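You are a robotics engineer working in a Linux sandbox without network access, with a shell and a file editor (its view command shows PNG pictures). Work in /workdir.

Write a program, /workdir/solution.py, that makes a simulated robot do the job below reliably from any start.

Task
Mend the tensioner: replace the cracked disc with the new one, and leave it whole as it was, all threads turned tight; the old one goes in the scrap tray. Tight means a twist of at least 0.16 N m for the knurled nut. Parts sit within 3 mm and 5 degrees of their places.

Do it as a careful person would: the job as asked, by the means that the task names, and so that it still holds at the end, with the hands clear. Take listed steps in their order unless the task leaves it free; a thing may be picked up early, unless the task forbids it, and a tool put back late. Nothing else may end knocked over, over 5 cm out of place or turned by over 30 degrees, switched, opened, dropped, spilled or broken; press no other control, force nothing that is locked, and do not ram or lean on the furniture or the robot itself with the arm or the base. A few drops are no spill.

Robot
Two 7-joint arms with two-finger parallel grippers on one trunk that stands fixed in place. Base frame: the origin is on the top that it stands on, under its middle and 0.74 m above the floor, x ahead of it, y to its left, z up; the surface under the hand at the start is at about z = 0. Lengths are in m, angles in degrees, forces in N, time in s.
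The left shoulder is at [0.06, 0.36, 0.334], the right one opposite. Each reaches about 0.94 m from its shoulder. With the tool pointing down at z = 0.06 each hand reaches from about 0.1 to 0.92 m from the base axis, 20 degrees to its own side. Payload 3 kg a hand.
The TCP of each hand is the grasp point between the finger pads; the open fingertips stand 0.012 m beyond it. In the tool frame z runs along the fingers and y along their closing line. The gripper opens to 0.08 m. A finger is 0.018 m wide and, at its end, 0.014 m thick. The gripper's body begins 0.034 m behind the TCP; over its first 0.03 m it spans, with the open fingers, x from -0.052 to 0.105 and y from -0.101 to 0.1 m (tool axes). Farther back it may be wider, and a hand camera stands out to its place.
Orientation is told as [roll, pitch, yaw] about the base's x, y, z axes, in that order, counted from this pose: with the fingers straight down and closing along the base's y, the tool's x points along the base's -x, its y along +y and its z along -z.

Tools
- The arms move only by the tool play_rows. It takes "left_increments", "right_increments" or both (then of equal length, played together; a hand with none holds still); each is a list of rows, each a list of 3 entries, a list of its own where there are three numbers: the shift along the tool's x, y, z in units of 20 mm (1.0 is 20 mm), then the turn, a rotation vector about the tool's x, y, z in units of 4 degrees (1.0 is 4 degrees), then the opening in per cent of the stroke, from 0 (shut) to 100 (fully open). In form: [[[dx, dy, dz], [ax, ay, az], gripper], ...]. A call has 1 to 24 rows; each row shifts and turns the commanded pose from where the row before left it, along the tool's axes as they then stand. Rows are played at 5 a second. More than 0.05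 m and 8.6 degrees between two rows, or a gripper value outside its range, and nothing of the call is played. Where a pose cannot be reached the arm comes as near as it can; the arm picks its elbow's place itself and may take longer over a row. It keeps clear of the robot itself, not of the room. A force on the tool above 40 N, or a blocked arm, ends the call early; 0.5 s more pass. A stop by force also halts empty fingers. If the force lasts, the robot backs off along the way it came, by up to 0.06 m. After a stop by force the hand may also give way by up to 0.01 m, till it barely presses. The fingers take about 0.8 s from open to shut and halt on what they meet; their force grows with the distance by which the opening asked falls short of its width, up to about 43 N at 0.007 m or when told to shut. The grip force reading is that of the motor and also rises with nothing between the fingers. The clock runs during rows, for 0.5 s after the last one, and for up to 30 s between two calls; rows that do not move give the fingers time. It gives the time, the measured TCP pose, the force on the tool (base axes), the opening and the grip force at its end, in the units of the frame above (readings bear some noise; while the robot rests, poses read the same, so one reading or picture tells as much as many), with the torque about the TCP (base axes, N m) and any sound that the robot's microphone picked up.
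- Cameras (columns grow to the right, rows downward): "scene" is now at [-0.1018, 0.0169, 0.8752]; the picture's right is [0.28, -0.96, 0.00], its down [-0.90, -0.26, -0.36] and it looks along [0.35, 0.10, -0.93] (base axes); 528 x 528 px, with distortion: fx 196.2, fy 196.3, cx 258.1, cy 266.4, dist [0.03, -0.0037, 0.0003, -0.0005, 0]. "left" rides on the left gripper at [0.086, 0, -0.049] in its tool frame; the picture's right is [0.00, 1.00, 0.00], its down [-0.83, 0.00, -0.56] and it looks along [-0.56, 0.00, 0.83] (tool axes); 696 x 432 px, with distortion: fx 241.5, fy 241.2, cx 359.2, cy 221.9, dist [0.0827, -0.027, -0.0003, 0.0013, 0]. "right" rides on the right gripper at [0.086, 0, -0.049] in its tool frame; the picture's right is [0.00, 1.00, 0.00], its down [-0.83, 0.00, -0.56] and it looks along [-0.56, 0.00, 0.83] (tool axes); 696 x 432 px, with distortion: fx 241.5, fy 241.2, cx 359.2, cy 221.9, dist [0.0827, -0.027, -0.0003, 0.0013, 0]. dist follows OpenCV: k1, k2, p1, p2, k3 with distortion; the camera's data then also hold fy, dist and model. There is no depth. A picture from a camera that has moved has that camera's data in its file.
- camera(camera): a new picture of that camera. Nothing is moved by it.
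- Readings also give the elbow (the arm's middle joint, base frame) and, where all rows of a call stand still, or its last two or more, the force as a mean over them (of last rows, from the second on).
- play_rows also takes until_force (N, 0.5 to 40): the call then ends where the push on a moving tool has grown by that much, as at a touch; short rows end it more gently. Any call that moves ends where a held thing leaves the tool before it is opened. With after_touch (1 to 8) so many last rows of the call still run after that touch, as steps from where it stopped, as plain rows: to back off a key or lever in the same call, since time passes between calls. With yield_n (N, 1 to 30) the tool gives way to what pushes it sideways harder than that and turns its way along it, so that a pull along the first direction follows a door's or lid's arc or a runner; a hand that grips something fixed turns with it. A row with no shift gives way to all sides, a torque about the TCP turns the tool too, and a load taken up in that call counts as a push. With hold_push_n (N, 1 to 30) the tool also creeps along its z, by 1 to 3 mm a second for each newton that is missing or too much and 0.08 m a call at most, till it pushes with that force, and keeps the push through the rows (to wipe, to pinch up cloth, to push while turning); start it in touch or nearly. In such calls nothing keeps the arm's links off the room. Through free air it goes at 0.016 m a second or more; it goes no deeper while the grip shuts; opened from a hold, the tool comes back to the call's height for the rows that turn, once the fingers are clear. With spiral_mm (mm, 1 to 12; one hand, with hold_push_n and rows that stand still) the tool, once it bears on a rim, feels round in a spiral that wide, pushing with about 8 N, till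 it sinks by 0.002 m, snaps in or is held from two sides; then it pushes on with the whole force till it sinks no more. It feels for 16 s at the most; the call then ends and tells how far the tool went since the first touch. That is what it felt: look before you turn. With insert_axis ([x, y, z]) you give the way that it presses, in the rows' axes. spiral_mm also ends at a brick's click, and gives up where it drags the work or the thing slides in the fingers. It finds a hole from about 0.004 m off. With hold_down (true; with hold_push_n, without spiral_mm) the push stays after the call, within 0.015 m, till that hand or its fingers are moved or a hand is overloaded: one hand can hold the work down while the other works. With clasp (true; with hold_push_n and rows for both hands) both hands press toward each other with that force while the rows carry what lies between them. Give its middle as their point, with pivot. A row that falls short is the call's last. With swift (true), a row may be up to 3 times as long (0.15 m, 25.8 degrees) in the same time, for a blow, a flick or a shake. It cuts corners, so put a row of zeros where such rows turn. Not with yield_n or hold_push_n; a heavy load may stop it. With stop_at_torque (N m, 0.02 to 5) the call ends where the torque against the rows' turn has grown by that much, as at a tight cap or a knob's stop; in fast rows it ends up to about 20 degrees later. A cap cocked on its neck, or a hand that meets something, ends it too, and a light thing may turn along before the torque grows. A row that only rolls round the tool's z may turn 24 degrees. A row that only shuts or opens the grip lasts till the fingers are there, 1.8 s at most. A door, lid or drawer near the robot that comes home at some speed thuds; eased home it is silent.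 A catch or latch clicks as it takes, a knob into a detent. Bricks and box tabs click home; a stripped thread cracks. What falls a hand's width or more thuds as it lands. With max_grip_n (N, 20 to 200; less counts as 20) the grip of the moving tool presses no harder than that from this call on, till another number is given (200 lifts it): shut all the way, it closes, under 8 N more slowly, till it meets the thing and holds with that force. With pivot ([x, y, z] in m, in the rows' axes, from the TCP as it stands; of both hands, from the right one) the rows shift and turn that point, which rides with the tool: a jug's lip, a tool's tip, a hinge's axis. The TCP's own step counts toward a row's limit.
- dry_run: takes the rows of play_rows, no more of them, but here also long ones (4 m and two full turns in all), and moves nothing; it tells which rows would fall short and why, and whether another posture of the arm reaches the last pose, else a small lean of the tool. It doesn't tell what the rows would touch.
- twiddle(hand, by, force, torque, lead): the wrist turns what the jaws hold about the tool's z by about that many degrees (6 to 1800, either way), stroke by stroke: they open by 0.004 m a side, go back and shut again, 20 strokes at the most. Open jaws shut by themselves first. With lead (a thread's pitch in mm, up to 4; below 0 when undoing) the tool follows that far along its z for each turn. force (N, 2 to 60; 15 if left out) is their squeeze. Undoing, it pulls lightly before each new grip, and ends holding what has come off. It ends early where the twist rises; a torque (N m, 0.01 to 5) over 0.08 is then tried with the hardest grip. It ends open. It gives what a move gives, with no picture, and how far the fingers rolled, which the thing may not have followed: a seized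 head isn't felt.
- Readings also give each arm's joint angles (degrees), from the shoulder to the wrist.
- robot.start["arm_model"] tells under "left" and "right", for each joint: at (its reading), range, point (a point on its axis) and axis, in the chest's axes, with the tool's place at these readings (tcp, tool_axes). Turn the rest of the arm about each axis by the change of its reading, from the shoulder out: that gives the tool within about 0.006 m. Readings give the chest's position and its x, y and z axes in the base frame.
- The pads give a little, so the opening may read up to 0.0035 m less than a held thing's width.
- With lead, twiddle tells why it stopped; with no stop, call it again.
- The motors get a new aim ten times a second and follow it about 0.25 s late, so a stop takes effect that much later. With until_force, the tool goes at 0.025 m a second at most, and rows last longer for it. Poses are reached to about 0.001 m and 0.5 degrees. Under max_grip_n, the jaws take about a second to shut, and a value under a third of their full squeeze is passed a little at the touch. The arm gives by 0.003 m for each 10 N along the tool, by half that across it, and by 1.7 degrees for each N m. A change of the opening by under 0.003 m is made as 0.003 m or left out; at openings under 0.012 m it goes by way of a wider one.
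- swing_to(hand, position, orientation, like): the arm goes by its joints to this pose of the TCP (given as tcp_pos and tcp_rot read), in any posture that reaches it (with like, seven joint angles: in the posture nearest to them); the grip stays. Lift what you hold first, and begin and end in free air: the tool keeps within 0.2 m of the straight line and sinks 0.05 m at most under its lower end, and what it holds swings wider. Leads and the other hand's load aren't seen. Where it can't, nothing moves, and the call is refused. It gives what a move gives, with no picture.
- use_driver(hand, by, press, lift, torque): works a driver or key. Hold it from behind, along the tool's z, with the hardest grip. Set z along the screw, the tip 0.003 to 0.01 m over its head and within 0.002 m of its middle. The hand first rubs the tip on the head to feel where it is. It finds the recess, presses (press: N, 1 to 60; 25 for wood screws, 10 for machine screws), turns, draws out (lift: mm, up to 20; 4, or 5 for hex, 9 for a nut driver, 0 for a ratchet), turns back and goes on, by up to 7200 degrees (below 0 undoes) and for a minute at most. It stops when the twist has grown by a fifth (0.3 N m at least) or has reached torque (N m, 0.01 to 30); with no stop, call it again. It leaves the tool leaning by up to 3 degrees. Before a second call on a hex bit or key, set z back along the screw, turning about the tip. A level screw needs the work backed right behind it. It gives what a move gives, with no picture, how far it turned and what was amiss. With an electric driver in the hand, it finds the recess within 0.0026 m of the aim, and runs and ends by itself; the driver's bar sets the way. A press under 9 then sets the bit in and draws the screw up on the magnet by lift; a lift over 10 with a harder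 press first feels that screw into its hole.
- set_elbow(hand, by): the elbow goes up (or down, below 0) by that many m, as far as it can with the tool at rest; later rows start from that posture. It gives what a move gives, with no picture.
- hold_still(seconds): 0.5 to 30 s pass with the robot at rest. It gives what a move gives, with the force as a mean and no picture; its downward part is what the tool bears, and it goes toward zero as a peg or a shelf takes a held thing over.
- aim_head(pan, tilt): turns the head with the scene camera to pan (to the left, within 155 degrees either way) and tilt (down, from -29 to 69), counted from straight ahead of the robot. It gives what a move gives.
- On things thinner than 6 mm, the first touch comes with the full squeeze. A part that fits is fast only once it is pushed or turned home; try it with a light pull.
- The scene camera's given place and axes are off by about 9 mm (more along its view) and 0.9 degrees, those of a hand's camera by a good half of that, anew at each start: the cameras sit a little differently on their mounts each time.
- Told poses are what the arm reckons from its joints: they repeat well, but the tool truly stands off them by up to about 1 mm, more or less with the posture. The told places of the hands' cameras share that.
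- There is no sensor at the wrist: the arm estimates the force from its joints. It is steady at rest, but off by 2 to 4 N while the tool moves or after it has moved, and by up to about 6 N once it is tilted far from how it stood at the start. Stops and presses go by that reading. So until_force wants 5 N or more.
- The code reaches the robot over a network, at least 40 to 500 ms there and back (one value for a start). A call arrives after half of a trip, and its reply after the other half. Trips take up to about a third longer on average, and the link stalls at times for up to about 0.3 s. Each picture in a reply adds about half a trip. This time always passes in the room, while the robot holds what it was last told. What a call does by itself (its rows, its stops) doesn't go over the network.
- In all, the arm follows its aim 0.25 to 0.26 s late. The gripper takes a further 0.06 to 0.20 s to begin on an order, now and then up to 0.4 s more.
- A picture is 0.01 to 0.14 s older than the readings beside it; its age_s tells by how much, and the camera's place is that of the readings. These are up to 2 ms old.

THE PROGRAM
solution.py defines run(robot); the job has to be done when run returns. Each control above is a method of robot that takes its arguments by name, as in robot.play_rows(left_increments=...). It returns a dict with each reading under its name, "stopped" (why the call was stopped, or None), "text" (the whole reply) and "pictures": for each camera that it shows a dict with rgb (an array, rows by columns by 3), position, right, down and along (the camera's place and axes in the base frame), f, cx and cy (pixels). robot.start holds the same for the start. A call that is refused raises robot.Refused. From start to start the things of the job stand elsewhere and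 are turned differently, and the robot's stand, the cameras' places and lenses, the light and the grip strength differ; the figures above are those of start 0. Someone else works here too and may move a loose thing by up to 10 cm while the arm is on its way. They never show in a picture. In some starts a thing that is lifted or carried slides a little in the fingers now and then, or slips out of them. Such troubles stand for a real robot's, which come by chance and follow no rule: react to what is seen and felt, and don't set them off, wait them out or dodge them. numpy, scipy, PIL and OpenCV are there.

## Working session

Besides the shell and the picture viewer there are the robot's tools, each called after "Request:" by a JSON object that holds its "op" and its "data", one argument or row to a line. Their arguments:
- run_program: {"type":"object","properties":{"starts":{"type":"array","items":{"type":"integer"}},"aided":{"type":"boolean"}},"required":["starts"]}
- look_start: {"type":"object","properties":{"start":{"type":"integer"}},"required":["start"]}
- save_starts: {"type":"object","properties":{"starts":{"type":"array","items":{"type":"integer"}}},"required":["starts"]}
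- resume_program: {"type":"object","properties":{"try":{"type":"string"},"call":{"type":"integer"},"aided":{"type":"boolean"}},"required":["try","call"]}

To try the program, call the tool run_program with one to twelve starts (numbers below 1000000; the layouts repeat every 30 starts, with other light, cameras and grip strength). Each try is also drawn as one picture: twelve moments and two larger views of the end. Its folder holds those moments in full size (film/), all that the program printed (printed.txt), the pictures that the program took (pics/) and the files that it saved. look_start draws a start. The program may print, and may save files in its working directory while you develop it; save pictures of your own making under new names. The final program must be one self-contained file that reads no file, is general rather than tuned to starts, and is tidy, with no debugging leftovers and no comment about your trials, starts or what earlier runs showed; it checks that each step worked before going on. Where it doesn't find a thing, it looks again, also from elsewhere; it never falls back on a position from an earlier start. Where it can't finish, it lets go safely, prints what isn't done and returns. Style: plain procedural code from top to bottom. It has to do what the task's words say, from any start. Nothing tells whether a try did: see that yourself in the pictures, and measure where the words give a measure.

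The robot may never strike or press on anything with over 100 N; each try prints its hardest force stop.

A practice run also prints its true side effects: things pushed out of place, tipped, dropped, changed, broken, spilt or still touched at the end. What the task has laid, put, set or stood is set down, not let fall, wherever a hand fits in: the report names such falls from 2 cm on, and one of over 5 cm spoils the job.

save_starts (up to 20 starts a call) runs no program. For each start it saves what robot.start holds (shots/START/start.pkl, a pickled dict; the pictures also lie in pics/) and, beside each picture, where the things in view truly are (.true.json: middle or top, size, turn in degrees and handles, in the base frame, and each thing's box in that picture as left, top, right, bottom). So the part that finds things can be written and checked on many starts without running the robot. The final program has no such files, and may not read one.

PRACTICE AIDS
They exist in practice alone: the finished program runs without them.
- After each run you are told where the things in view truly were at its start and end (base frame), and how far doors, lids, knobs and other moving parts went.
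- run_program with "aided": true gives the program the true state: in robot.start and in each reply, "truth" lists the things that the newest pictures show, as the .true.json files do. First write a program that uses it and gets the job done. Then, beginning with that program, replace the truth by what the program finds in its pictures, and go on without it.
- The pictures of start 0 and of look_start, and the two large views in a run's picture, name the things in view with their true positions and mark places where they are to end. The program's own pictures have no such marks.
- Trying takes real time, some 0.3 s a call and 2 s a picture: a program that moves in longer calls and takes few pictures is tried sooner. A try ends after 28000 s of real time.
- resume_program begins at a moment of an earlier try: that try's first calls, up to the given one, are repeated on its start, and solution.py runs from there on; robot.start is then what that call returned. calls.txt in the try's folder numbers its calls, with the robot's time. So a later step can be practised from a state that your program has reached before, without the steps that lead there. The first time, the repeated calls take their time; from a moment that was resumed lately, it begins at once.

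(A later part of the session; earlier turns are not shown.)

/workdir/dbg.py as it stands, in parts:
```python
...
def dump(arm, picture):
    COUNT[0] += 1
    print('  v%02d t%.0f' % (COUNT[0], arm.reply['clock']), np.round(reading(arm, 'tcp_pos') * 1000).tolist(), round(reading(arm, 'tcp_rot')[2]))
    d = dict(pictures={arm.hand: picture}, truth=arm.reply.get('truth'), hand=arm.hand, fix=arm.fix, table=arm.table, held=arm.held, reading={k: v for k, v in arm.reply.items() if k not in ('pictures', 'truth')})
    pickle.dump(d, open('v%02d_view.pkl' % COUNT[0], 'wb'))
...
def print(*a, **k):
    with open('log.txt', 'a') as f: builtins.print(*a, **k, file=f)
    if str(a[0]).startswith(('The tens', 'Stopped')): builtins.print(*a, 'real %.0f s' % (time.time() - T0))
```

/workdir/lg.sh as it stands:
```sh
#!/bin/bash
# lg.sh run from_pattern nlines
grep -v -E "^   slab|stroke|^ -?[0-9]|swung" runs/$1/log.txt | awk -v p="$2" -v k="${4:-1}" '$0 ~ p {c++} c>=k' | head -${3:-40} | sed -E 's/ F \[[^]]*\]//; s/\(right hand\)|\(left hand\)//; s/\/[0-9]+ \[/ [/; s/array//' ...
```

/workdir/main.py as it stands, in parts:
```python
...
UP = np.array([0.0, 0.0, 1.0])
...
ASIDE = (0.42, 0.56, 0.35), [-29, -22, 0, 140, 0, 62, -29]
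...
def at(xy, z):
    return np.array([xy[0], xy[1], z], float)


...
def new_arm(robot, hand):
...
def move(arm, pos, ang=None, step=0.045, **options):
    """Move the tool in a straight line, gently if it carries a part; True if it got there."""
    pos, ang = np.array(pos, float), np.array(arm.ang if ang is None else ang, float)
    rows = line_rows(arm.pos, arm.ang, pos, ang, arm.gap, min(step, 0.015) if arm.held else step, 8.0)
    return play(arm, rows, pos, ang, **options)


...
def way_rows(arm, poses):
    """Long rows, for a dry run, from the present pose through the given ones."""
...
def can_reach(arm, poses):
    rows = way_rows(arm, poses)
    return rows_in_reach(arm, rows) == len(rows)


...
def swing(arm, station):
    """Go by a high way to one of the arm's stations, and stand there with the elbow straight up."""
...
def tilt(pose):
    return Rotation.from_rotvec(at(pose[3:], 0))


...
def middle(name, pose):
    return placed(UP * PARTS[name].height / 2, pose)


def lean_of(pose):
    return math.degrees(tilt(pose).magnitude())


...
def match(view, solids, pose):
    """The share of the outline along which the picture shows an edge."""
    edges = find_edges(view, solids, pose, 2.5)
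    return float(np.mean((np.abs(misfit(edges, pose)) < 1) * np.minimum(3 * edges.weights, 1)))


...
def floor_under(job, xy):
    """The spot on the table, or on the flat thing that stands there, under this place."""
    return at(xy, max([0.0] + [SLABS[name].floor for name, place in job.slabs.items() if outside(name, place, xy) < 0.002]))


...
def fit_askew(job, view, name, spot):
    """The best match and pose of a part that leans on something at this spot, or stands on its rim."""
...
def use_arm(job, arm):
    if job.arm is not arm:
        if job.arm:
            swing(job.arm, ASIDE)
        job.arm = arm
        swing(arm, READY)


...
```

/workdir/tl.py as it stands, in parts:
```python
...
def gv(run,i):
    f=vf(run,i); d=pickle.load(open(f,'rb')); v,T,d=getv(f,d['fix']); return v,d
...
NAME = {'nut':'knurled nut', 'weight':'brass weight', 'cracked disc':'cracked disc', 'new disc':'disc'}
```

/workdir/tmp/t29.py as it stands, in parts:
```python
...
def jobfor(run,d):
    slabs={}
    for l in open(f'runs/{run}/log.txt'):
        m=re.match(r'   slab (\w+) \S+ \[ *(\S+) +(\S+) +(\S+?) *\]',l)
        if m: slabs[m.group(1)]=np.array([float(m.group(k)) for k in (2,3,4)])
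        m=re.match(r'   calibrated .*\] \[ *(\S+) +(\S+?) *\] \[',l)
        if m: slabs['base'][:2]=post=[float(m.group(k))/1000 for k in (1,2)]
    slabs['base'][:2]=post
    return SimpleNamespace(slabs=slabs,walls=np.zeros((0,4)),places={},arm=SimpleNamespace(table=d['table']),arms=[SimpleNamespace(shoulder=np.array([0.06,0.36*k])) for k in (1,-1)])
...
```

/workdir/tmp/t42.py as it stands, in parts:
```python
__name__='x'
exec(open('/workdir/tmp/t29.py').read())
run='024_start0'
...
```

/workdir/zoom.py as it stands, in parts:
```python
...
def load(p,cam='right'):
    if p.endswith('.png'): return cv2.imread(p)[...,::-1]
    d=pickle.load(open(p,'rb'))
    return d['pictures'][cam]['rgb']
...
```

```bash
cd /workdir && ./lg.sh 026_start4 "INJECT weight" 60 | grep -v "^  v" | cut -c1-150 | head -32; echo; ./lg.sh 026_start10 "INJECT cracked" 60 | grep -v "^  v" | cut -c1-150 | head -30; for s in 10 11 13 14 25; do echo == $s; grep -E "INJECT|SLIPPED|twiddled|hover.*\[[-0-9.]+, -(1[56]|2[56])" runs/026_start$s/log.txt | cut -c1-130; done
```

```text
INJECT weight 17 of 19
l SLIPPED weight t243 [293.5, 142.8, 125.0] [-0.2, 0.2, -0.1] w 0.0439 0.1 ['heard: thud']
l hover weight clear 0.41 t247 [293.9, 142.5, 124.5] [0.3, 0.1, -100.1] w 0.0439 0.0 
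      TRUE brass weight [0.276, 0.089, 0.012] 180
   find weight 21 0.85 [275.7  89.2   4. ] 0
l hover weight clear -0.51 t264 [276.1, 88.5, 125.4] [0.1, 0.0, -40.0] w 0.08 0.2 
   find weight 46 0.82 [275.7  88.8   4. ] 0
   near weight 0.79 0.74 [275.9  88.2   4. ] 0 (([276.2,  87.9,   3.5]), 0)
l stop t276 [276.3, 88.5, 37.2] [0.3, -0.1, -40.0] w 0.046 0.1 ['stopped in row 7 : touch']
l hover weight clear -0.54 t281 [276.2, 88.0, 125.7] [-0.1, -16.1, -39.9] w 0.0432 0.0 
   find weight 32 0.81 [275.9  88.8   4. ] 0
   near weight 0.90 0.88 [276.2  88.5   4. ] 0 (([276.3,  88.5,   4. ]), 0)
l stop t294 [275.9, 88.1, 36.6] [0.1, -16.0, -40.0] w 0.0461 0.1 ['stopped in row 7 : touch']
l hover weight clear -0.53 t306 [276.2, 88.9, 124.0] [0.1, 0.0, 69.8] w 0.0432 0.1 
      TRUE brass weight [0.276, 0.088, 0.012] 180
   find weight 20 0.77 [275.7  87.7   4. ] 0
   near weight 0.66 0.66 [275.9  88.3   4. ] 0 (([275.9,  88.2,   4.1]), 1)
l stop t317 [276.2, 88.1, 37.4] [0.1, 0.0, 70.1] w 0.0461 0.1 ['stopped in row 7 : touch']
l hover weight clear -0.53 t329 [275.1, 88.5, 125.0] [0.0, -15.9, -39.9] w 0.0432 0.1 
   find weight 31 0.79 [274.9  88.3   4. ] 0
   near weight 0.90 0.90 [275.8  87.5   4. ] 0 (([275.9,  87.4,   4. ]), 0)
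l stop t342 [276.1, 87.1, 37.2] [0.1, -16.0, -40.1] w 0.046 0.0 ['stopped in row 7 : touch']
l hover weight clear -0.51 t348 [276.1, 88.0, 123.8] [-0.2, -16.0, 10.2] w 0.043 0.1 
      TRUE brass weight [0.275, 0.087, 0.012] 180
   find weight 27 0.87 [274.8  87.8   4. ] 0
   near weight 0.92 0.89 [275.4  87.4   4. ] 0 (([275.7,  87.4,   3.8]), 0)
l stop t362 [275.8, 87.0, 35.5] [-0.3, -16.0, 9.9] w 0.0459 0.0 ['stopped in row 8 : touch']
l hover weight clear -0.51 t366 [275.7, 87.1, 124.6] [0.2, -15.9, 10.4] w 0.0429 0.0 
      TRUE brass weight [0.275, 0.088, 0.012] 180
   find weight 25 0.84 [274.9  88.    4. ] 0
   near weight 0.92 0.90 [275.6  88.    4. ] 0 (([276. ,  88.1,   3.7]), 0)
l stop t378 [275.3, 86.6, 35.2] [0.0, -15.9, 10.4] w 0.046 0.5 ['stopped in row 7 : touch']

INJECT cracked disc 11 of 13
r SLIPPED cracked disc t344 [329.2, 131.6, 125.2] [-0.2, -0.1, -26.6] w 0.056 0.0 ['heard: thud']
r hover cracked disc clear 0.17 t348 [329.1, 131.7, 124.8] [0.2, -0.3, 50.4] w 0.056 0.0 
      TRUE cracked disc [0.34, 0.117, 0.01] 0
   find cracked disc 16 0.58 [339.7 116.8   4. ] 0
   askew cracked disc ['0.77/2', '0.77/2', '0.77/2']
r hover cracked disc clear -0.45 t357 [341.6, 119.3, 125.2] [0.1, -16.0, -39.9] w 0.056 0.0 
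   find cracked disc 24 0.77 [340.1 116.9   4. ] 0
   near cracked disc 0.87 0.85 [340.  116.6   4. ] 0 (([339.6, 116.9,   4.4]), 0)
r stop t367 [340.0, 116.3, 37.3] [-0.1, -16.0, -39.6] w 0.059 0.0 ['stopped in row 7 : touch']
r hover cracked disc clear -0.46 t371 [340.0, 116.3, 124.1] [0.1, -15.9, -40.1] w 0.055 0.0 
      TRUE cracked disc [0.34, 0.118, 0.01] 0
   find cracked disc 23 0.78 [340.8 117.8   4. ] 0
   near cracked disc 0.85 0.86 [340.7 117.5   4. ] 0 (([340.4, 117.7,   4.3]), 0)
r stop t380 [340.8, 117.5, 37.1] [-0.1, -15.9, -40.1] w 0.058 0.6 ['stopped in row 7 : touch']
r hover cracked disc clear -0.43 t384 [340.4, 117.8, 124.9] [-0.1, -15.9, -40.1] w 0.055 0.0 
      TRUE cracked disc [0.341, 0.119, 0.01] 0
   find cracked disc 28 0.76 [341.1 118.6   4. ] 0
   near cracked disc 0.90 0.87 [341.2 118.1   4. ] 0 (([340.8, 118.5,   4.5]), 0)
r stop t394 [341.5, 118.1, 37.2] [0.0, -16.2, -40.1] w 0.058 0.0 ['stopped in row 6 : touch']
r hover cracked disc clear -0.43 t398 [341.3, 117.7, 124.3] [0.4, -15.8, -40.2] w 0.055 0.2 
   find cracked disc 25 0.77 [341.3 119.1   4. ] 0
   near cracked disc 0.85 0.86 [341.3 118.9   4. ] 0 (([341.3, 119. ,   4.2]), 0)
r stop t407 [341.6, 118.7, 37.8] [0.3, -15.9, -40.1] w 0.058 0.1 ['stopped in row 6 : touch']
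r hover cracked disc clear -0.39 t411 [340.9, 118.8, 124.7] [0.3, -15.9, -40.2] w 0.0548 0.1 
      TRUE cracked disc [0.342, 0.12, 0.01] 0
   find cracked disc 26 0.73 [342.1 119.8   4. ] 0
   askew cracked disc ['0.76/1', '0.74/1', '0.74/1']
   near cracked disc 0.87 0.87 [342.  119.6   4. ] 0 (([341.5, 120. ,   4.5]), 0)
r stop t426 [342.3, 119.9, 36.9] [0.0, -15.9, -40.0] w 0.0578 0.2 ['stopped in row 7 : touch']
== 10
l hover nut clear 1.00 t26/39 [422.2, -25.0, 124.9] [0.4, 0.0, 0.3] w 0.08 0.1 F [1.7, 0.5, 0.0] 
INJECT nut 11 of 13
r SLIPPED nut t167/419 [352.3, -28.5, 125.2] [-0.1, -0.3, 71.1] w 0.038 0.0 F [0.2, 1.1, -1.4] ['heard: thud']
r hover nut clear 0.69 t171/425 [352.2, -28.5, 125.1] [0.0, -15.8, -10.0] w 0.038 0.1 F [0.9, 0.4, -1.0] 
r hover nut clear 0.36 t174/431 [358.9, -28.6, 125.0] [0.0, -15.7, -9.8] w 0.038 0.1 F [1.7, 2.3, -1.1] 
r hover nut clear 0.76 t194/463 [305.6, -29.0, 125.7] [0.0, -15.1, -0.1] w 0.0268 43.9 F [1.0, 0.4, -1.4] 
INJECT weight 9 of 10
r SLIPPED weight t260/590 [304.3, -105.2, 124.8] [0.1, -0.2, 0.0] w 0.0442 0.0 F [0.5, -0.9, 0.0] ['heard: thud']
r hover cracked disc clear 1.00 t323/682 [422.5, -26.6, 126.1] [0.0, -0.2, 20.0] w 0.0442 0.0 F [-0.3, 1.8, -0.2] 
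INJECT cracked disc 11 of 13
r SLIPPED cracked disc t344/724 [329.2, 131.6, 125.2] [-0.2, -0.1, -26.6] w 0.056 0.0 F [0.5, -0.3, -0.4] ['heard: thud']
r hover cracked disc clear -0.45 t357/745 [341.6, 119.3, 125.2] [0.1, -16.0, -39.9] w 0.056 0.0 F [1.8, -0.2, -0.7] 
r hover cracked disc clear -0.46 t371/768 [340.0, 116.3, 124.1] [0.1, -15.9, -40.1] w 0.055 0.0 F [-0.5, 0.1, -0.8] 
r hover cracked disc clear -0.43 t384/788 [340.4, 117.8, 124.9] [-0.1, -15.9, -40.1] w 0.055 0.0 F [0.2, 1.0, -0.5] 
r hover cracked disc clear -0.43 t398/808 [341.3, 117.7, 124.3] [0.4, -15.8, -40.2] w 0.055 0.2 F [0.8, 0.0, 1.2] 
r hover cracked disc clear -0.39 t411/828 [340.9, 118.8, 124.7] [0.3, -15.9, -40.2] w 0.0548 0.1 F [1.0, 0.7, 0.4] 
r hover cracked disc clear -0.40 t429/859 [342.0, 119.4, 124.4] [0.0, -15.9, -40.0] w 0.0548 0.0 F [0.5, 0.4, 0.0] 
r hover cracked disc clear -0.39 t442/875 [342.5, 119.7, 125.0] [-0.1, -15.9, -40.0] w 0.0548 0.0 F [0.9, 0.3, -1.0] 
r hover cracked disc clear -0.46 t460/902 [341.7, 120.2, 124.5] [0.2, -16.3, -40.1] w 0.0548 0.0 F [2.3, 1.5, -0.5] 
r hover cracked disc clear -0.52 t478/925 [343.2, 120.2, 125.0] [-0.4, -26.4, 140.5] w 0.0546 0.0 F [-0.6, 0.0, 0.6] 
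l twiddled t707/1347 [421.6, -27.2, 87.6] [-0.2, 0.4, 159.5] w 0.0422 0.0 F [-1.6, -2.3, 1.0] ['fingers rolled: 177.0', 'strokes: 
r hover cracked disc clear -0.52 t732/1371 [342.3, 121.2, 125.2] [-0.3, -26.1, 49.9] w 0.0546 0.1 F [2.9, 1.8, 1.8] 
== 11
INJECT nut 0 of 2
l SLIPPED nut t178/437 [235.8, -31.5, 124.7] [0.2, -0.3, 40.1] w 0.038 0.0 F [3.0, 0.4, 0.0] 
l twiddled off t235/629 [262.6, -31.5, 100.9] [-0.1, 0.2, 39.8] w 0.0268 18.6 F [1.5, 0.7, -1.4] ['fingers rolled: -518.0', 'strok
INJECT nut 7 of 8
l SLIPPED nut t244/653 [155.3, -29.7, 124.7] [0.0, -0.1, 0.1] w 0.0376 0.0 F [2.6, 1.6, -0.3] ['heard: thud']
INJECT weight 2 of 4
l SLIPPED weight t292/748 [213.6, -0.8, 124.6] [-0.2, -0.4, 0.0] w 0.0441 0.1 F [1.2, -0.2, 1.2] 
l hover weight clear 0.33 t305/770 [228.8, -2.2, 125.8] [0.0, -15.7, -9.9] w 0.0799 0.0 F [0.5, 0.5, 1.0] 
l hover weight clear 0.75 t313/787 [224.1, -6.6, 125.4] [0.1, -16.1, -10.0] w 0.0799 0.0 F [1.5, 3.1, -0.9] 
l hover weight clear -0.90 t330/817 [223.9, -6.4, 124.4] [-0.1, -25.8, -37.5] w 0.0461 0.1 F [0.8, 1.2, -0.1] 
l SLIPPED nut t582/1180 [214.4, -31.4, 124.2] [0.2, 0.0, 0.0] w 0.0209 0.1 F [-0.5, 0.6, -1.7] ['heard: thud', 'stopped in row 5 (
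l hover nut clear 0.66 t596/1199 [192.5, -28.7, 124.8] [0.0, -16.2, 10.2] w 0.0797 0.0 F [1.1, 1.3, 0.6] 
l SLIPPED nut t613/1226 [194.5, -28.2, 92.5] [-0.1, -16.1, 10.2] w 0.0193 0.1 F [0.6, 1.1, -2.6] ['stopped in row 6 (left hand): t
l hover nut clear 0.57 t616/1230 [194.7, -28.2, 124.8] [-0.1, -16.1, 10.1] w 0.0373 0.0 F [0.7, 1.5, -1.9] 
l hover nut clear 0.12 t628/1249 [208.8, -67.8, 125.1] [0.1, -16.0, 9.9] w 0.0797 0.1 F [-1.1, 0.3, -0.5] 
l hover nut clear 0.76 t648/1278 [154.9, -29.5, 125.2] [-0.1, -15.1, 10.4] w 0.0266 22.9 F [1.2, -0.8, -3.6] 
l SLIPPED nut t679/1320 [154.0, -30.6, 158.7] [-0.2, -0.1, -0.4] w 0.0193 0.1 F [0.8, 0.2, -1.6] ['heard: thud', 'stopped in row 1
l twiddled t812/1584 [263.7, -31.6, 86.9] [0.0, 0.3, -175.5] w 0.0418 0.0 F [1.2, 0.1, 0.2] ['fingers rolled: 166.0', 'strokes: 3'
== 13
INJECT nut 19 of 21
r SLIPPED nut t176/459 [381.0, 121.0, 124.6] [0.1, 0.4, 15.5] w 0.038 0.0 F [-1.1, -0.9, 0.3] ['heard: thud']
INJECT cracked disc 5 of 7
r SLIPPED cracked disc t274/649 [261.7, 225.4, 124.7] [-0.3, 0.0, 9.4] w 0.0562 0.1 F [0.5, 1.2, -0.8] 
INJECT new disc 4 of 6
r SLIPPED new disc t347/767 [340.2, -49.9, 125.1] [-0.2, -0.2, 25.9] w 0.0556 0.0 F [0.3, 2.1, 1.0] ['heard: thud']
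r twiddled t582/1233 [234.7, 125.5, 88.1] [-0.1, 0.1, 82.8] w 0.0428 0.0 F [-0.9, 0.8, 0.4] ['fingers rolled: 200.0', 'strokes: 4'
== 14
INJECT weight 4 of 6
r SLIPPED weight t201/494 [183.2, 24.9, 125.1] [0.1, -0.2, 0.0] w 0.0437 0.0 F [0.6, 0.7, 0.4] 
INJECT cracked disc 7 of 9
r SLIPPED cracked disc t257/605 [301.3, 198.0, 124.5] [0.2, 0.2, 24.6] w 0.0562 0.0 F [0.4, -1.6, -0.2] 
r SLIPPED cracked disc t296/661 [243.5, 185.4, 74.7] [-0.1, 0.0, -140.1] w 0.0359 0.1 F [0.1, -1.1, -2.0] ['stopped in row 5 (righ
INJECT cracked disc 9 of 11
r SLIPPED cracked disc t320/699 [292.7, 209.4, 124.7] [0.0, 0.0, 133.7] w 0.0558 0.1 F [-0.2, 0.1, 1.4] ['heard: thud']
r twiddled t584/1216 [198.7, 110.9, 88.0] [-0.1, 0.2, 112.1] w 0.0429 0.0 F [1.0, 0.2, 0.9] ['fingers rolled: 174.0', 'strokes: 4'
== 25
INJECT nut 10 of 12
l SLIPPED nut t195/468 [395.7, -0.9, 125.6] [0.3, -0.1, 3.9] w 0.0374 0.1 F [-0.5, 1.3, 0.7] ['heard: thud']
INJECT weight 4 of 6
l SLIPPED weight t258/590 [304.5, -33.8, 125.0] [0.1, 0.0, 0.2] w 0.0435 0.1 F [0.2, 0.4, 0.2] 
l SLIPPED weight t284/633 [287.9, -27.1, 97.7] [0.2, 0.3, 179.8] w 0.0255 0.1 F [-0.4, 0.6, -0.2] ['stopped in row 5 (left hand): 
l hover weight clear 0.24 t287/636 [287.9, -26.9, 124.5] [0.1, 0.2, 179.8] w 0.0426 0.0 F [-0.5, 0.6, -0.7] 
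l SLIPPED weight t303/666 [288.2, -26.7, 110.4] [0.0, 0.2, 179.8] w 0.0255 0.1 F [-0.5, 0.0, -1.3] ['stopped in row 6 (left hand):
l hover weight clear 0.25 t306/670 [288.3, -26.5, 125.2] [-0.1, 0.1, 179.9] w 0.0426 0.1 F [0.0, 0.5, -0.5] 
INJECT weight 6 of 8
l SLIPPED weight t473/946 [302.1, -33.6, 124.5] [-0.3, -0.1, 0.1] w 0.0441 0.0 F [0.1, -0.2, 0.4] ['heard: thud']
l hover weight clear 0.77 t501/984 [373.9, -25.6, 124.3] [0.2, -0.1, -179.9] w 0.08 0.0 F [-0.2, 0.7, 0.9] 
l SLIPPED nut t560/1074 [410.1, 1.4, 81.7] [0.1, 0.1, -0.1] w 0.0209 0.0 F [0.2, -0.6, -0.9] ['stopped in row 5 (left hand): the h
l twiddled t798/1486 [224.3, -3.7, 87.0] [-0.1, 0.7, 171.6] w 0.0429 0.1 F [0.0, -0.4, 0.0] ['fingers rolled: 166.0', 'strokes: 3'
```

```bash
cd /workdir && grep -n "" runs/026_start0/calls.txt | sed -n 92,180p | awk '{print $2,$4}' | uniq -c -f1 | head -40; python3 - <<'EOF'
import pickle,glob
d=pickle.load(open(glob.glob('/workdir/shots/0/start.pkl')[0],'rb'))
m=d['arm_model']['right']
print(m if not isinstance(m,dict) else {k:v for k,v in m.items()})
EOF
```

```text
      2 179.6 play_rows
      1 182.1 hold_still
      1 182.3 camera
     36 184.7 dry_run
      1 190.3 play_rows
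      1 191.1 swing_to
     36 191.2 dry_run
      1 196.4 play_rows
      1 197.3 swing_to
      1 198.5 play_rows
      1 199.6 hold_still
      1 199.7 camera
      6 201.8 dry_run
{'at': [25.32, 5.59, 4.33, 117.46, -0.47, 56.98, 29.87], 'range': [[-164.0, 164.0], [-99.0, 99.0], [-164.0, 164.0], [6.0, 174.0], [-164.0, 164.0], [-33.0, 179.0], [-209.0, 119.0]], 'point': [[0.06, -0.36, 0.0], [0.06, -0.36, 0.0], [0.0878, -0.3468, 0.3145], [0.1592, -0.3062, 0.3065], [0.4776, -0.1239, 0.1663], [0.4776, -0.1239, 0.1663], [0.5538, -0.08, 0.0593]], 'axis': [[0.0, 0.0, 1.0], [-0.4276, 0.904, 0.0], [0.0881, 0.0417, 0.9952], [-0.4944, 0.8692, 0.0074], [0.7267, 0.4179, -0.5452], [-0.4983, 0.867, 0.0005], [-0.0006, 0.0002, -1.0]], 'slides': [False, False, False, False, False, False, False], 'tcp': [0.5538, -0.08, -0.0407], 'tool_axes': [[-1.0, -0.0002, 0.0006], [-0.0002, 1.0, 0.0002], [-0.0006, 0.0002, -1.0]]}
```

```bash
cd /workdir && cat > tmp/t44.py <<'EOF'
__name__='x'
exec(open('/workdir/tmp/t29.py').read())
print_=builtins.print
print=lambda *a,**k:None
from multiprocessing import Pool
def one(a):
    run,i,name,near=a
    v,d=gv(run,i); job=jobfor(run,d)
    sc,pose=fit_askew(job,v,name,floor_under(job,v.tcp))
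    T={t['name']:t for t in d['truth'] or []}.get(NAME[name])
    return run,i,name,near,sc,middle(name,pose),tilt(pose).apply(UP),lean_of(pose),None if T is None else (np.array(T['centre']),T['tilt'])
jobs=[]
for run in sorted(p.split('/')[1] for p in glob.glob('runs/02[046]_*/log.txt')):
    i=None; L=open(f'runs/{run}/log.txt').read().split('\n')
    for k,l in enumerate(L):
        m=re.match(r'  v(\d+) ',l)
        if m: i=int(m.group(1))
        m=re.match(r'   askew ([a-z ]+) \[',l)
        if m: jobs.append((run,i,m.group(1),L[k+1].startswith('   near')))
import multiprocessing as mp
def work(q,part):
    q.put([one(a) for a in part])
q=mp.Queue(); n=mp.cpu_count(); ps=[mp.Process(target=work,args=(q,jobs[k::n])) for k in range(n)]
[p.start() for p in ps]; R=sorted(sum([q.get() for _ in ps],[]),key=lambda r:r[:2])
pickle.dump(R,open('tmp/askew.pkl','wb'))
prev=None
for r in R:
    run,i,name,near,sc,c,ax,lean,T=r
    err=None if T is None else np.linalg.norm(c-T[0])*1000
    step=''
    if prev and prev[0]==run and prev[1]==i-1: step='moved %.1f turned %.0f'%(np.linalg.norm(c-prev[5])*1000,np.degrees(np.arccos(min(1,abs(ax@prev[6])))))
    print_(run[1:3],run[9:],i,name[:7],'NEAR' if near else 'hov ','%.2f'%sc,'lean %.0f'%lean,'| true',None if T is None else T[1],'err',None if err is None else round(err,1),'|',step)
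    prev=r
EOF
nproc; time python3 tmp/t44.py
```

```text
2
20 0 16 weight hov  0.00 lean 30 | true 0 err 35.0 | 
20 0 18 weight hov  0.00 lean 22 | true 0 err 133.1 | 
20 0 20 weight hov  0.00 lean 20 | true 0 err 423.0 | 
20 0 22 weight hov  0.00 lean 19 | true 0 err 433.4 | 
20 0 24 weight hov  0.00 lean 20 | true 0 err 301.6 | 
20 0 26 weight hov  0.00 lean 20 | true 0 err 268.4 | 
20 0 28 weight hov  0.00 lean 20 | true 0 err 452.1 | 
20 0 30 weight hov  0.00 lean 21 | true 0 err 217.6 | 
20 10 29 cracked hov  0.81 lean 2 | true 0 err 3.9 | 
20 2 19 cracked hov  0.00 lean 17 | true 141 err 52.4 | 
20 2 21 cracked hov  0.96 lean 142 | true 141 err 0.6 | 
20 2 22 cracked NEAR 0.97 lean 39 | true 141 err 0.9 | moved 0.6 turned 2
20 2 23 cracked NEAR 0.96 lean 48 | true 141 err 2.6 | moved 2.6 turned 9
20 2 30 cracked hov  0.00 lean 15 | true 90 err 53.9 | 
20 2 32 cracked hov  0.98 lean 90 | true 90 err 1.1 | 
20 2 33 cracked hov  0.89 lean 90 | true 90 err 1.4 | moved 0.6 turned 0
20 2 34 cracked NEAR 0.91 lean 90 | true 90 err 0.8 | moved 0.6 turned 0
20 2 35 cracked NEAR 0.94 lean 89 | true 90 err 0.9 | moved 0.5 turned 1
20 2 50 nut hov  0.75 lean 164 | true 180 err 3.6 | 
20 2 53 nut hov  0.63 lean 8 | true 0 err 2.0 | 
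20 3 44 nut hov  0.77 lean 16 | true None err None | 
20 3 46 nut hov  0.77 lean 165 | true 180 err 2.5 | 
20 6 26 cracked hov  0.81 lean 13 | true 180 err 5.8 | 
20 8 16 weight hov  0.48 lean 78 | true 90 err 227.4 | 
20 9 39 nut hov  0.20 lean 73 | true 180 err 125.8 | 
24 0 18 weight hov  0.97 lean 21 | true 23 err 4.3 | 
24 0 19 weight NEAR 0.99 lean 22 | true 23 err 2.3 | moved 2.3 turned 1
24 0 20 weight NEAR 0.93 lean 23 | true 23 err 1.5 | moved 0.9 turned 0
24 0 27 cracked hov  0.88 lean 128 | true 128 err 0.9 | 
24 0 29 cracked hov  0.78 lean 81 | true 128 err 2.8 | 
24 0 31 cracked hov  0.00 lean 24 | true 128 err 203.3 | 
24 0 33 cracked hov  0.00 lean 20 | true 128 err 422.9 | 
24 0 35 cracked hov  0.99 lean 51 | true 128 err 2.5 | 
24 0 36 cracked hov  0.87 lean 52 | true 128 err 0.3 | moved 2.4 turned 1
24 0 38 cracked hov  1.00 lean 128 | true 128 err 0.6 | 
24 0 40 cracked hov  0.92 lean 128 | true 128 err 0.8 | 
24 0 47 cracked hov  0.77 lean 51 | true 128 err 1.6 | 
24 0 49 cracked hov  0.00 lean 25 | true 128 err 202.8 | 
24 0 51 cracked hov  0.99 lean 52 | true 128 err 1.1 | 
24 0 53 cracked hov  0.99 lean 128 | true 128 err 0.5 | 
24 0 55 cracked hov  0.85 lean 52 | true 128 err 1.0 | 
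24 0 57 cracked hov  0.00 lean 20 | true 128 err 414.1 | 
24 0 59 cracked hov  0.00 lean 31 | true 128 err 121.2 | 
24 0 66 cracked hov  0.73 lean 52 | true 128 err 1.0 | 
24 11 15 nut hov  0.00 lean 23 | true 180 err 13.8 | 
24 11 19 nut hov  0.68 lean 92 | true 180 err 106.2 | 
24 11 21 nut hov  0.00 lean 22 | true 180 err 18.3 | 
24 11 25 nut hov  0.68 lean 88 | true 180 err 104.0 | 
24 11 27 nut hov  0.00 lean 22 | true 180 err 4.8 | 
24 11 30 nut hov  0.63 lean 167 | true 180 err 4.9 | 
24 11 37 nut hov  0.00 lean 16 | true 180 err 5.1 | 
24 2 19 cracked hov  0.00 lean 25 | true None err None | 
24 2 21 cracked hov  1.00 lean 36 | true None err None | 
24 2 22 cracked hov  1.00 lean 37 | true None err None | moved 1.1 turned 1
24 2 23 cracked NEAR 0.88 lean 142 | true None err None | moved 2.7 turned 7
24 2 24 cracked NEAR 0.99 lean 35 | true None err None | moved 0.4 turned 9
24 2 46 nut hov  0.77 lean 68 | true None err None | 
24 2 47 nut NEAR 0.59 lean 7 | true None err None | moved 18.6 turned 67
24 2 49 nut hov  0.66 lean 48 | true 0 err 6.2 | 
24 3 39 nut hov  0.85 lean 12 | true None err None | 
24 6 27 cracked hov  0.82 lean 1 | true 180 err 7.2 | 
24 6 29 cracked hov  0.86 lean 1 | true 180 err 7.1 | 
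24 6 53 nut hov  0.53 lean 58 | true None err None | 
24 6 60 nut hov  0.65 lean 29 | true None err None | 
24 6 69 nut hov  0.81 lean 18 | true 180 err 9.5 | 
24 6 76 nut hov  0.76 lean 66 | true 180 err 4.6 | 
24 6 89 cracked hov  0.91 lean 5 | true 180 err 0.9 | 
24 7 22 cracked hov  0.88 lean 8 | true 0 err 3.3 | 
24 7 51 cracked hov  0.84 lean 3 | true 0 err 9.7 | 
24 8 18 weight hov  0.94 lean 87 | true None err None | 
24 8 19 weight NEAR 0.77 lean 92 | true None err None | moved 0.6 turned 2
24 8 20 weight NEAR 0.94 lean 91 | true None err None | moved 1.0 turned 3
24 8 27 cracked hov  0.97 lean 37 | true None err None | 
24 8 28 cracked hov  1.00 lean 34 | true None err None | moved 3.1 turned 3
24 8 29 cracked NEAR 0.94 lean 39 | true None err None | moved 2.6 turned 5
24 8 30 cracked NEAR 1.00 lean 38 | true None err None | moved 0.7 turned 3
26 0 18 nut hov  0.56 lean 121 | true 180 err 363.3 | 
26 0 21 nut hov  0.79 lean 56 | true 180 err 369.5 | 
26 0 23 nut hov  0.90 lean 83 | true 180 err 337.1 | 
26 0 24 nut NEAR 0.63 lean 75 | true 180 err 354.5 | moved 21.2 turned 8
26 0 25 nut NEAR 0.64 lean 154 | true 180 err 357.3 | moved 23.3 turned 79
26 0 26 nut hov  0.72 lean 75 | true 180 err 331.9 | moved 35.6 turned 79
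26 0 27 nut hov  0.83 lean 98 | true 180 err 328.1 | moved 5.6 turned 7
26 0 28 nut NEAR 0.72 lean 100 | true 180 err 327.4 | moved 2.6 turned 3
26 0 29 nut NEAR 0.72 lean 35 | true 180 err 321.6 | moved 6.2 turned 45
26 0 30 nut hov  0.82 lean 100 | true 180 err 301.7 | moved 20.2 turned 45
26 0 31 nut NEAR 0.60 lean 64 | true 180 err 303.9 | moved 5.7 turned 16
26 0 32 nut NEAR 0.71 lean 42 | true 180 err 291.2 | moved 13.2 turned 22
26 0 33 nut hov  0.71 lean 94 | true 180 err 292.1 | moved 2.3 turned 45
26 0 34 nut hov  0.79 lean 76 | true 180 err 327.0 | moved 35.9 turned 10
26 0 36 nut hov  0.78 lean 99 | true 180 err 327.3 | 
26 0 37 nut NEAR 0.73 lean 100 | true 180 err 329.4 | moved 3.3 turned 3
26 0 38 nut NEAR 0.74 lean 141 | true 180 err 348.5 | moved 21.7 turned 61
26 0 39 nut hov  0.67 lean 95 | true 180 err 342.3 | moved 8.2 turned 46
26 0 40 nut hov  0.91 lean 79 | true 180 err 335.9 | moved 6.6 turned 17
26 0 41 nut NEAR 0.65 lean 75 | true 180 err 358.8 | moved 26.1 turned 5
26 0 42 nut NEAR 0.65 lean 95 | true 180 err 379.4 | moved 30.2 turned 88
26 0 43 nut hov  0.62 lean 90 | true 180 err 392.7 | moved 32.7 turned 5
26 0 45 nut hov  0.72 lean 85 | true 180 err 393.5 | 
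26 0 46 nut NEAR 0.65 lean 82 | true 180 err 395.6 | moved 5.7 turned 3
26 0 47 nut NEAR 0.75 lean 43 | true 180 err 390.2 | moved 6.7 turned 54
26 0 48 nut hov  0.73 lean 86 | true 180 err 395.5 | moved 8.2 turned 50
26 0 49 nut NEAR 0.63 lean 83 | true 180 err 397.6 | moved 4.7 turned 4
26 0 50 nut NEAR 0.62 lean 22 | true 180 err 389.3 | moved 8.5 turned 75
26 0 51 nut hov  0.86 lean 112 | true 180 err 392.8 | moved 7.1 turned 46
26 0 52 nut hov  0.74 lean 89 | true 180 err 391.3 | moved 3.5 turned 21
26 0 53 nut NEAR 0.63 lean 89 | true 180 err 391.3 | moved 8.6 turned 3
26 0 54 nut NEAR 0.64 lean 28 | true 180 err 410.3 | moved 24.3 turned 63
26 10 27 cracked hov  0.77 lean 2 | true 0 err 6.2 | 
26 10 36 cracked hov  0.80 lean 1 | true 0 err 4.4 | 
26 10 40 cracked hov  0.78 lean 1 | true 0 err 3.0 | 
26 10 44 cracked hov  0.82 lean 0 | true 0 err 2.2 | 
26 11 22 weight hov  0.97 lean 90 | true 90 err 0.8 | 
26 11 23 weight hov  0.96 lean 90 | true 90 err 0.5 | moved 0.4 turned 0
26 11 24 weight NEAR 0.96 lean 89 | true 90 err 0.5 | moved 0.3 turned 3
26 11 25 weight NEAR 0.85 lean 85 | true 90 err 1.1 | moved 0.7 turned 6
26 13 46 cracked hov  0.83 lean 2 | true None err None | 
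26 25 45 nut hov  0.56 lean 23 | true None err None | 
26 25 47 nut hov  0.84 lean 14 | true None err None | 
26 25 48 nut NEAR 0.63 lean 92 | true None err None | moved 8.8 turned 74
26 5 18 weight hov  0.93 lean 88 | true 90 err 4.4 | 
26 5 19 weight hov  0.78 lean 91 | true 90 err 7.9 | moved 11.9 turned 3
26 5 20 weight NEAR 0.62 lean 95 | true 90 err 8.7 | moved 15.0 turned 6
26 5 21 weight NEAR 0.91 lean 89 | true 90 err 0.8 | moved 8.2 turned 7
real	4m51.165s
user	9m2.557s
sys	0m28.029s
```

```bash
cd /workdir && (cat main.py dbg.py; cat <<'EOF'
def run(robot):
    job = SimpleNamespace(robot=robot, arms=[new_arm(robot, 'left'), new_arm(robot, 'right')], arm=None)
    for arm in job.arms:
        move(arm, at(arm.pos, 0.35), (0, 0, 0))
    for arm in sorted(job.arms, key=lambda arm: -arm.side * arm.pos[1]):
        swing(arm, ASIDE)
    for arm in job.arms:
        use_arm(job, arm)
        for xy in ((0.062, 0.089), (0.09, 0.0), (0.03, 0.15), (0.1, 0.2), (0.2, 0.36)):
            out = []
            for pitch in (0, -16, 20):
                out.append(''.join('#' if can_reach(arm, [(at(xy, z), (0, pitch, -arm.side * turn)) for z in (0.3, 0.125, 0.0145)]) else '.' for turn in range(-60, 300, 30)))
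            t = robot.dry_run(**{arm.hand + '_increments': way_rows(arm, [(at(xy, z), (0, 0, -arm.side * 30)) for z in (0.3, 0.125, 0.0145)])})['text']
            builtins.print(arm.hand, xy, out, t[:230].replace('\n', ' '))
EOF
) > solution.py; python3 -m py_compile solution.py
```

```text
(no output)
```

Request:
{"op": "run_program", "data": {
  "starts": [0],
  "aided": true
}}

```text
start 0: the program ran to its end; ended at 74 s after 382 calls; force stops 0; side effects: none; picture: runs/027_start0/film.png
truly, at the start (base frame, m): tensioner base middle [0.3, 0.111, 0.043], turned -74.0 degrees; seat plate middle [0.3, 0.111, 0.039], turned -74.0 degrees; disc middle [0.394, -0.078, 0.014], turned -79.0 degrees; brass weight middle [0.3, 0.111, 0.064], turned -74.0 degrees; knurled nut middle [0.3, 0.111, 0.081], turned -74.0 degrees; cracked disc middle [0.3, 0.111, 0.05], turned -74.0 degrees; scrap tin top [0.312, 0.303, 0.004], turned -61.0 degrees; tensioner leaflet middle [0.605, 0.013, 0.133], turned -84.0 degrees; scrap tray middle [0.312, 0.303, 0.013], turned -61.0 degrees; tensioner parts board middle [0.353, -0.104, 0.008], turned -71.0 degrees
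truly, at the end (base frame, m): tensioner base middle [0.3, 0.111, 0.043], turned -74.0 degrees; seat plate middle [0.3, 0.111, 0.039], turned -74.0 degrees; disc middle [0.394, -0.078, 0.014], turned -79.0 degrees; brass weight middle [0.3, 0.111, 0.064], turned -74.0 degrees; knurled nut middle [0.3, 0.111, 0.081], turned -74.0 degrees; cracked disc middle [0.3, 0.111, 0.05], turned -74.0 degrees; scrap tin top [0.312, 0.303, 0.004], turned -61.0 degrees; tensioner parts board middle [0.353, -0.104, 0.008], turned -71.0 degrees; tensioner leaflet middle [0.605, 0.013, 0.133], turned -84.0 degrees; scrap tray middle [0.312, 0.303, 0.013], turned -61.0 degrees
left (0.062, 0.089) ['.##..#......', '........#...', '..#.........'] left hand would fall short: row 5 (row 5: the arm would meet the robot's body; short by 0.111 m and 0.0 degrees; no clear posture reaches the last pose from here; it does with the tool turned by [-26.0, 15.0, 0.0] degrees about th
left (0.09, 0.0) ['...#...###..', '.......###..', '.#.#........'] every row is in reach
left (0.03, 0.15) ['............', '..........#.', '....####....'] left hand would fall short: row 4, 5, 6 (row 4: joint 2, 4 at its end (1 is at the shoulder); short by 0.044 m and 0.0 degrees; another posture of the arm reaches the last pose)
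left (0.1, 0.2) ['............', '............', '............'] left hand would fall short: row 2, 3, 4, 5 (row 2: the arm would meet the robot's body; short by 0.02 m and 2.0 degrees; no clear posture reaches the last pose from here; it does with the tool turned by [8.0, 13.0, 0.0] degrees ab
left (0.2, 0.36) ['............', '............', '............'] left hand would fall short: row 3, 4, 5, 6 (row 3: the arm would meet the robot's body; short by 0.076 m and 6.0 degrees; no clear posture reaches the last pose from here; it does with the tool turned by [-8.0, 29.0, 0.0] degrees 
right (0.062, 0.089) ['............', '........####', '..####......'] right hand would fall short: row 4, 5 (row 4: the arm would meet the robot's body; short by 0.066 m and 0.0 degrees; no clear posture reaches the last pose from here; it does with the tool turned by [-14.0, 4.0, 0.0] degrees about
right (0.09, 0.0) ['...#...###..', '.......###..', '.#.#........'] every row is in reach
right (0.03, 0.15) ['............', '............', '............'] right hand would fall short: row 4, 5, 6 (row 4: the arm would meet the robot's body; short by 0.075 m and 0.0 degrees; another posture of the arm reaches the last pose)
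right (0.1, 0.2) ['............', '............', '............'] right hand would fall short: row 2, 3, 4, 5 (row 2: the arm would meet the other arm; short by 0.1 m and 10.0 degrees; no clear posture reaches the last pose from here)
right (0.2, 0.36) ['............', '............', '............'] right hand would fall short: row 3, 4, 5, 6 (row 3: the arm would meet the other arm; short by 0.114 m and 9.0 degrees; no clear posture reaches the last pose from here)
```

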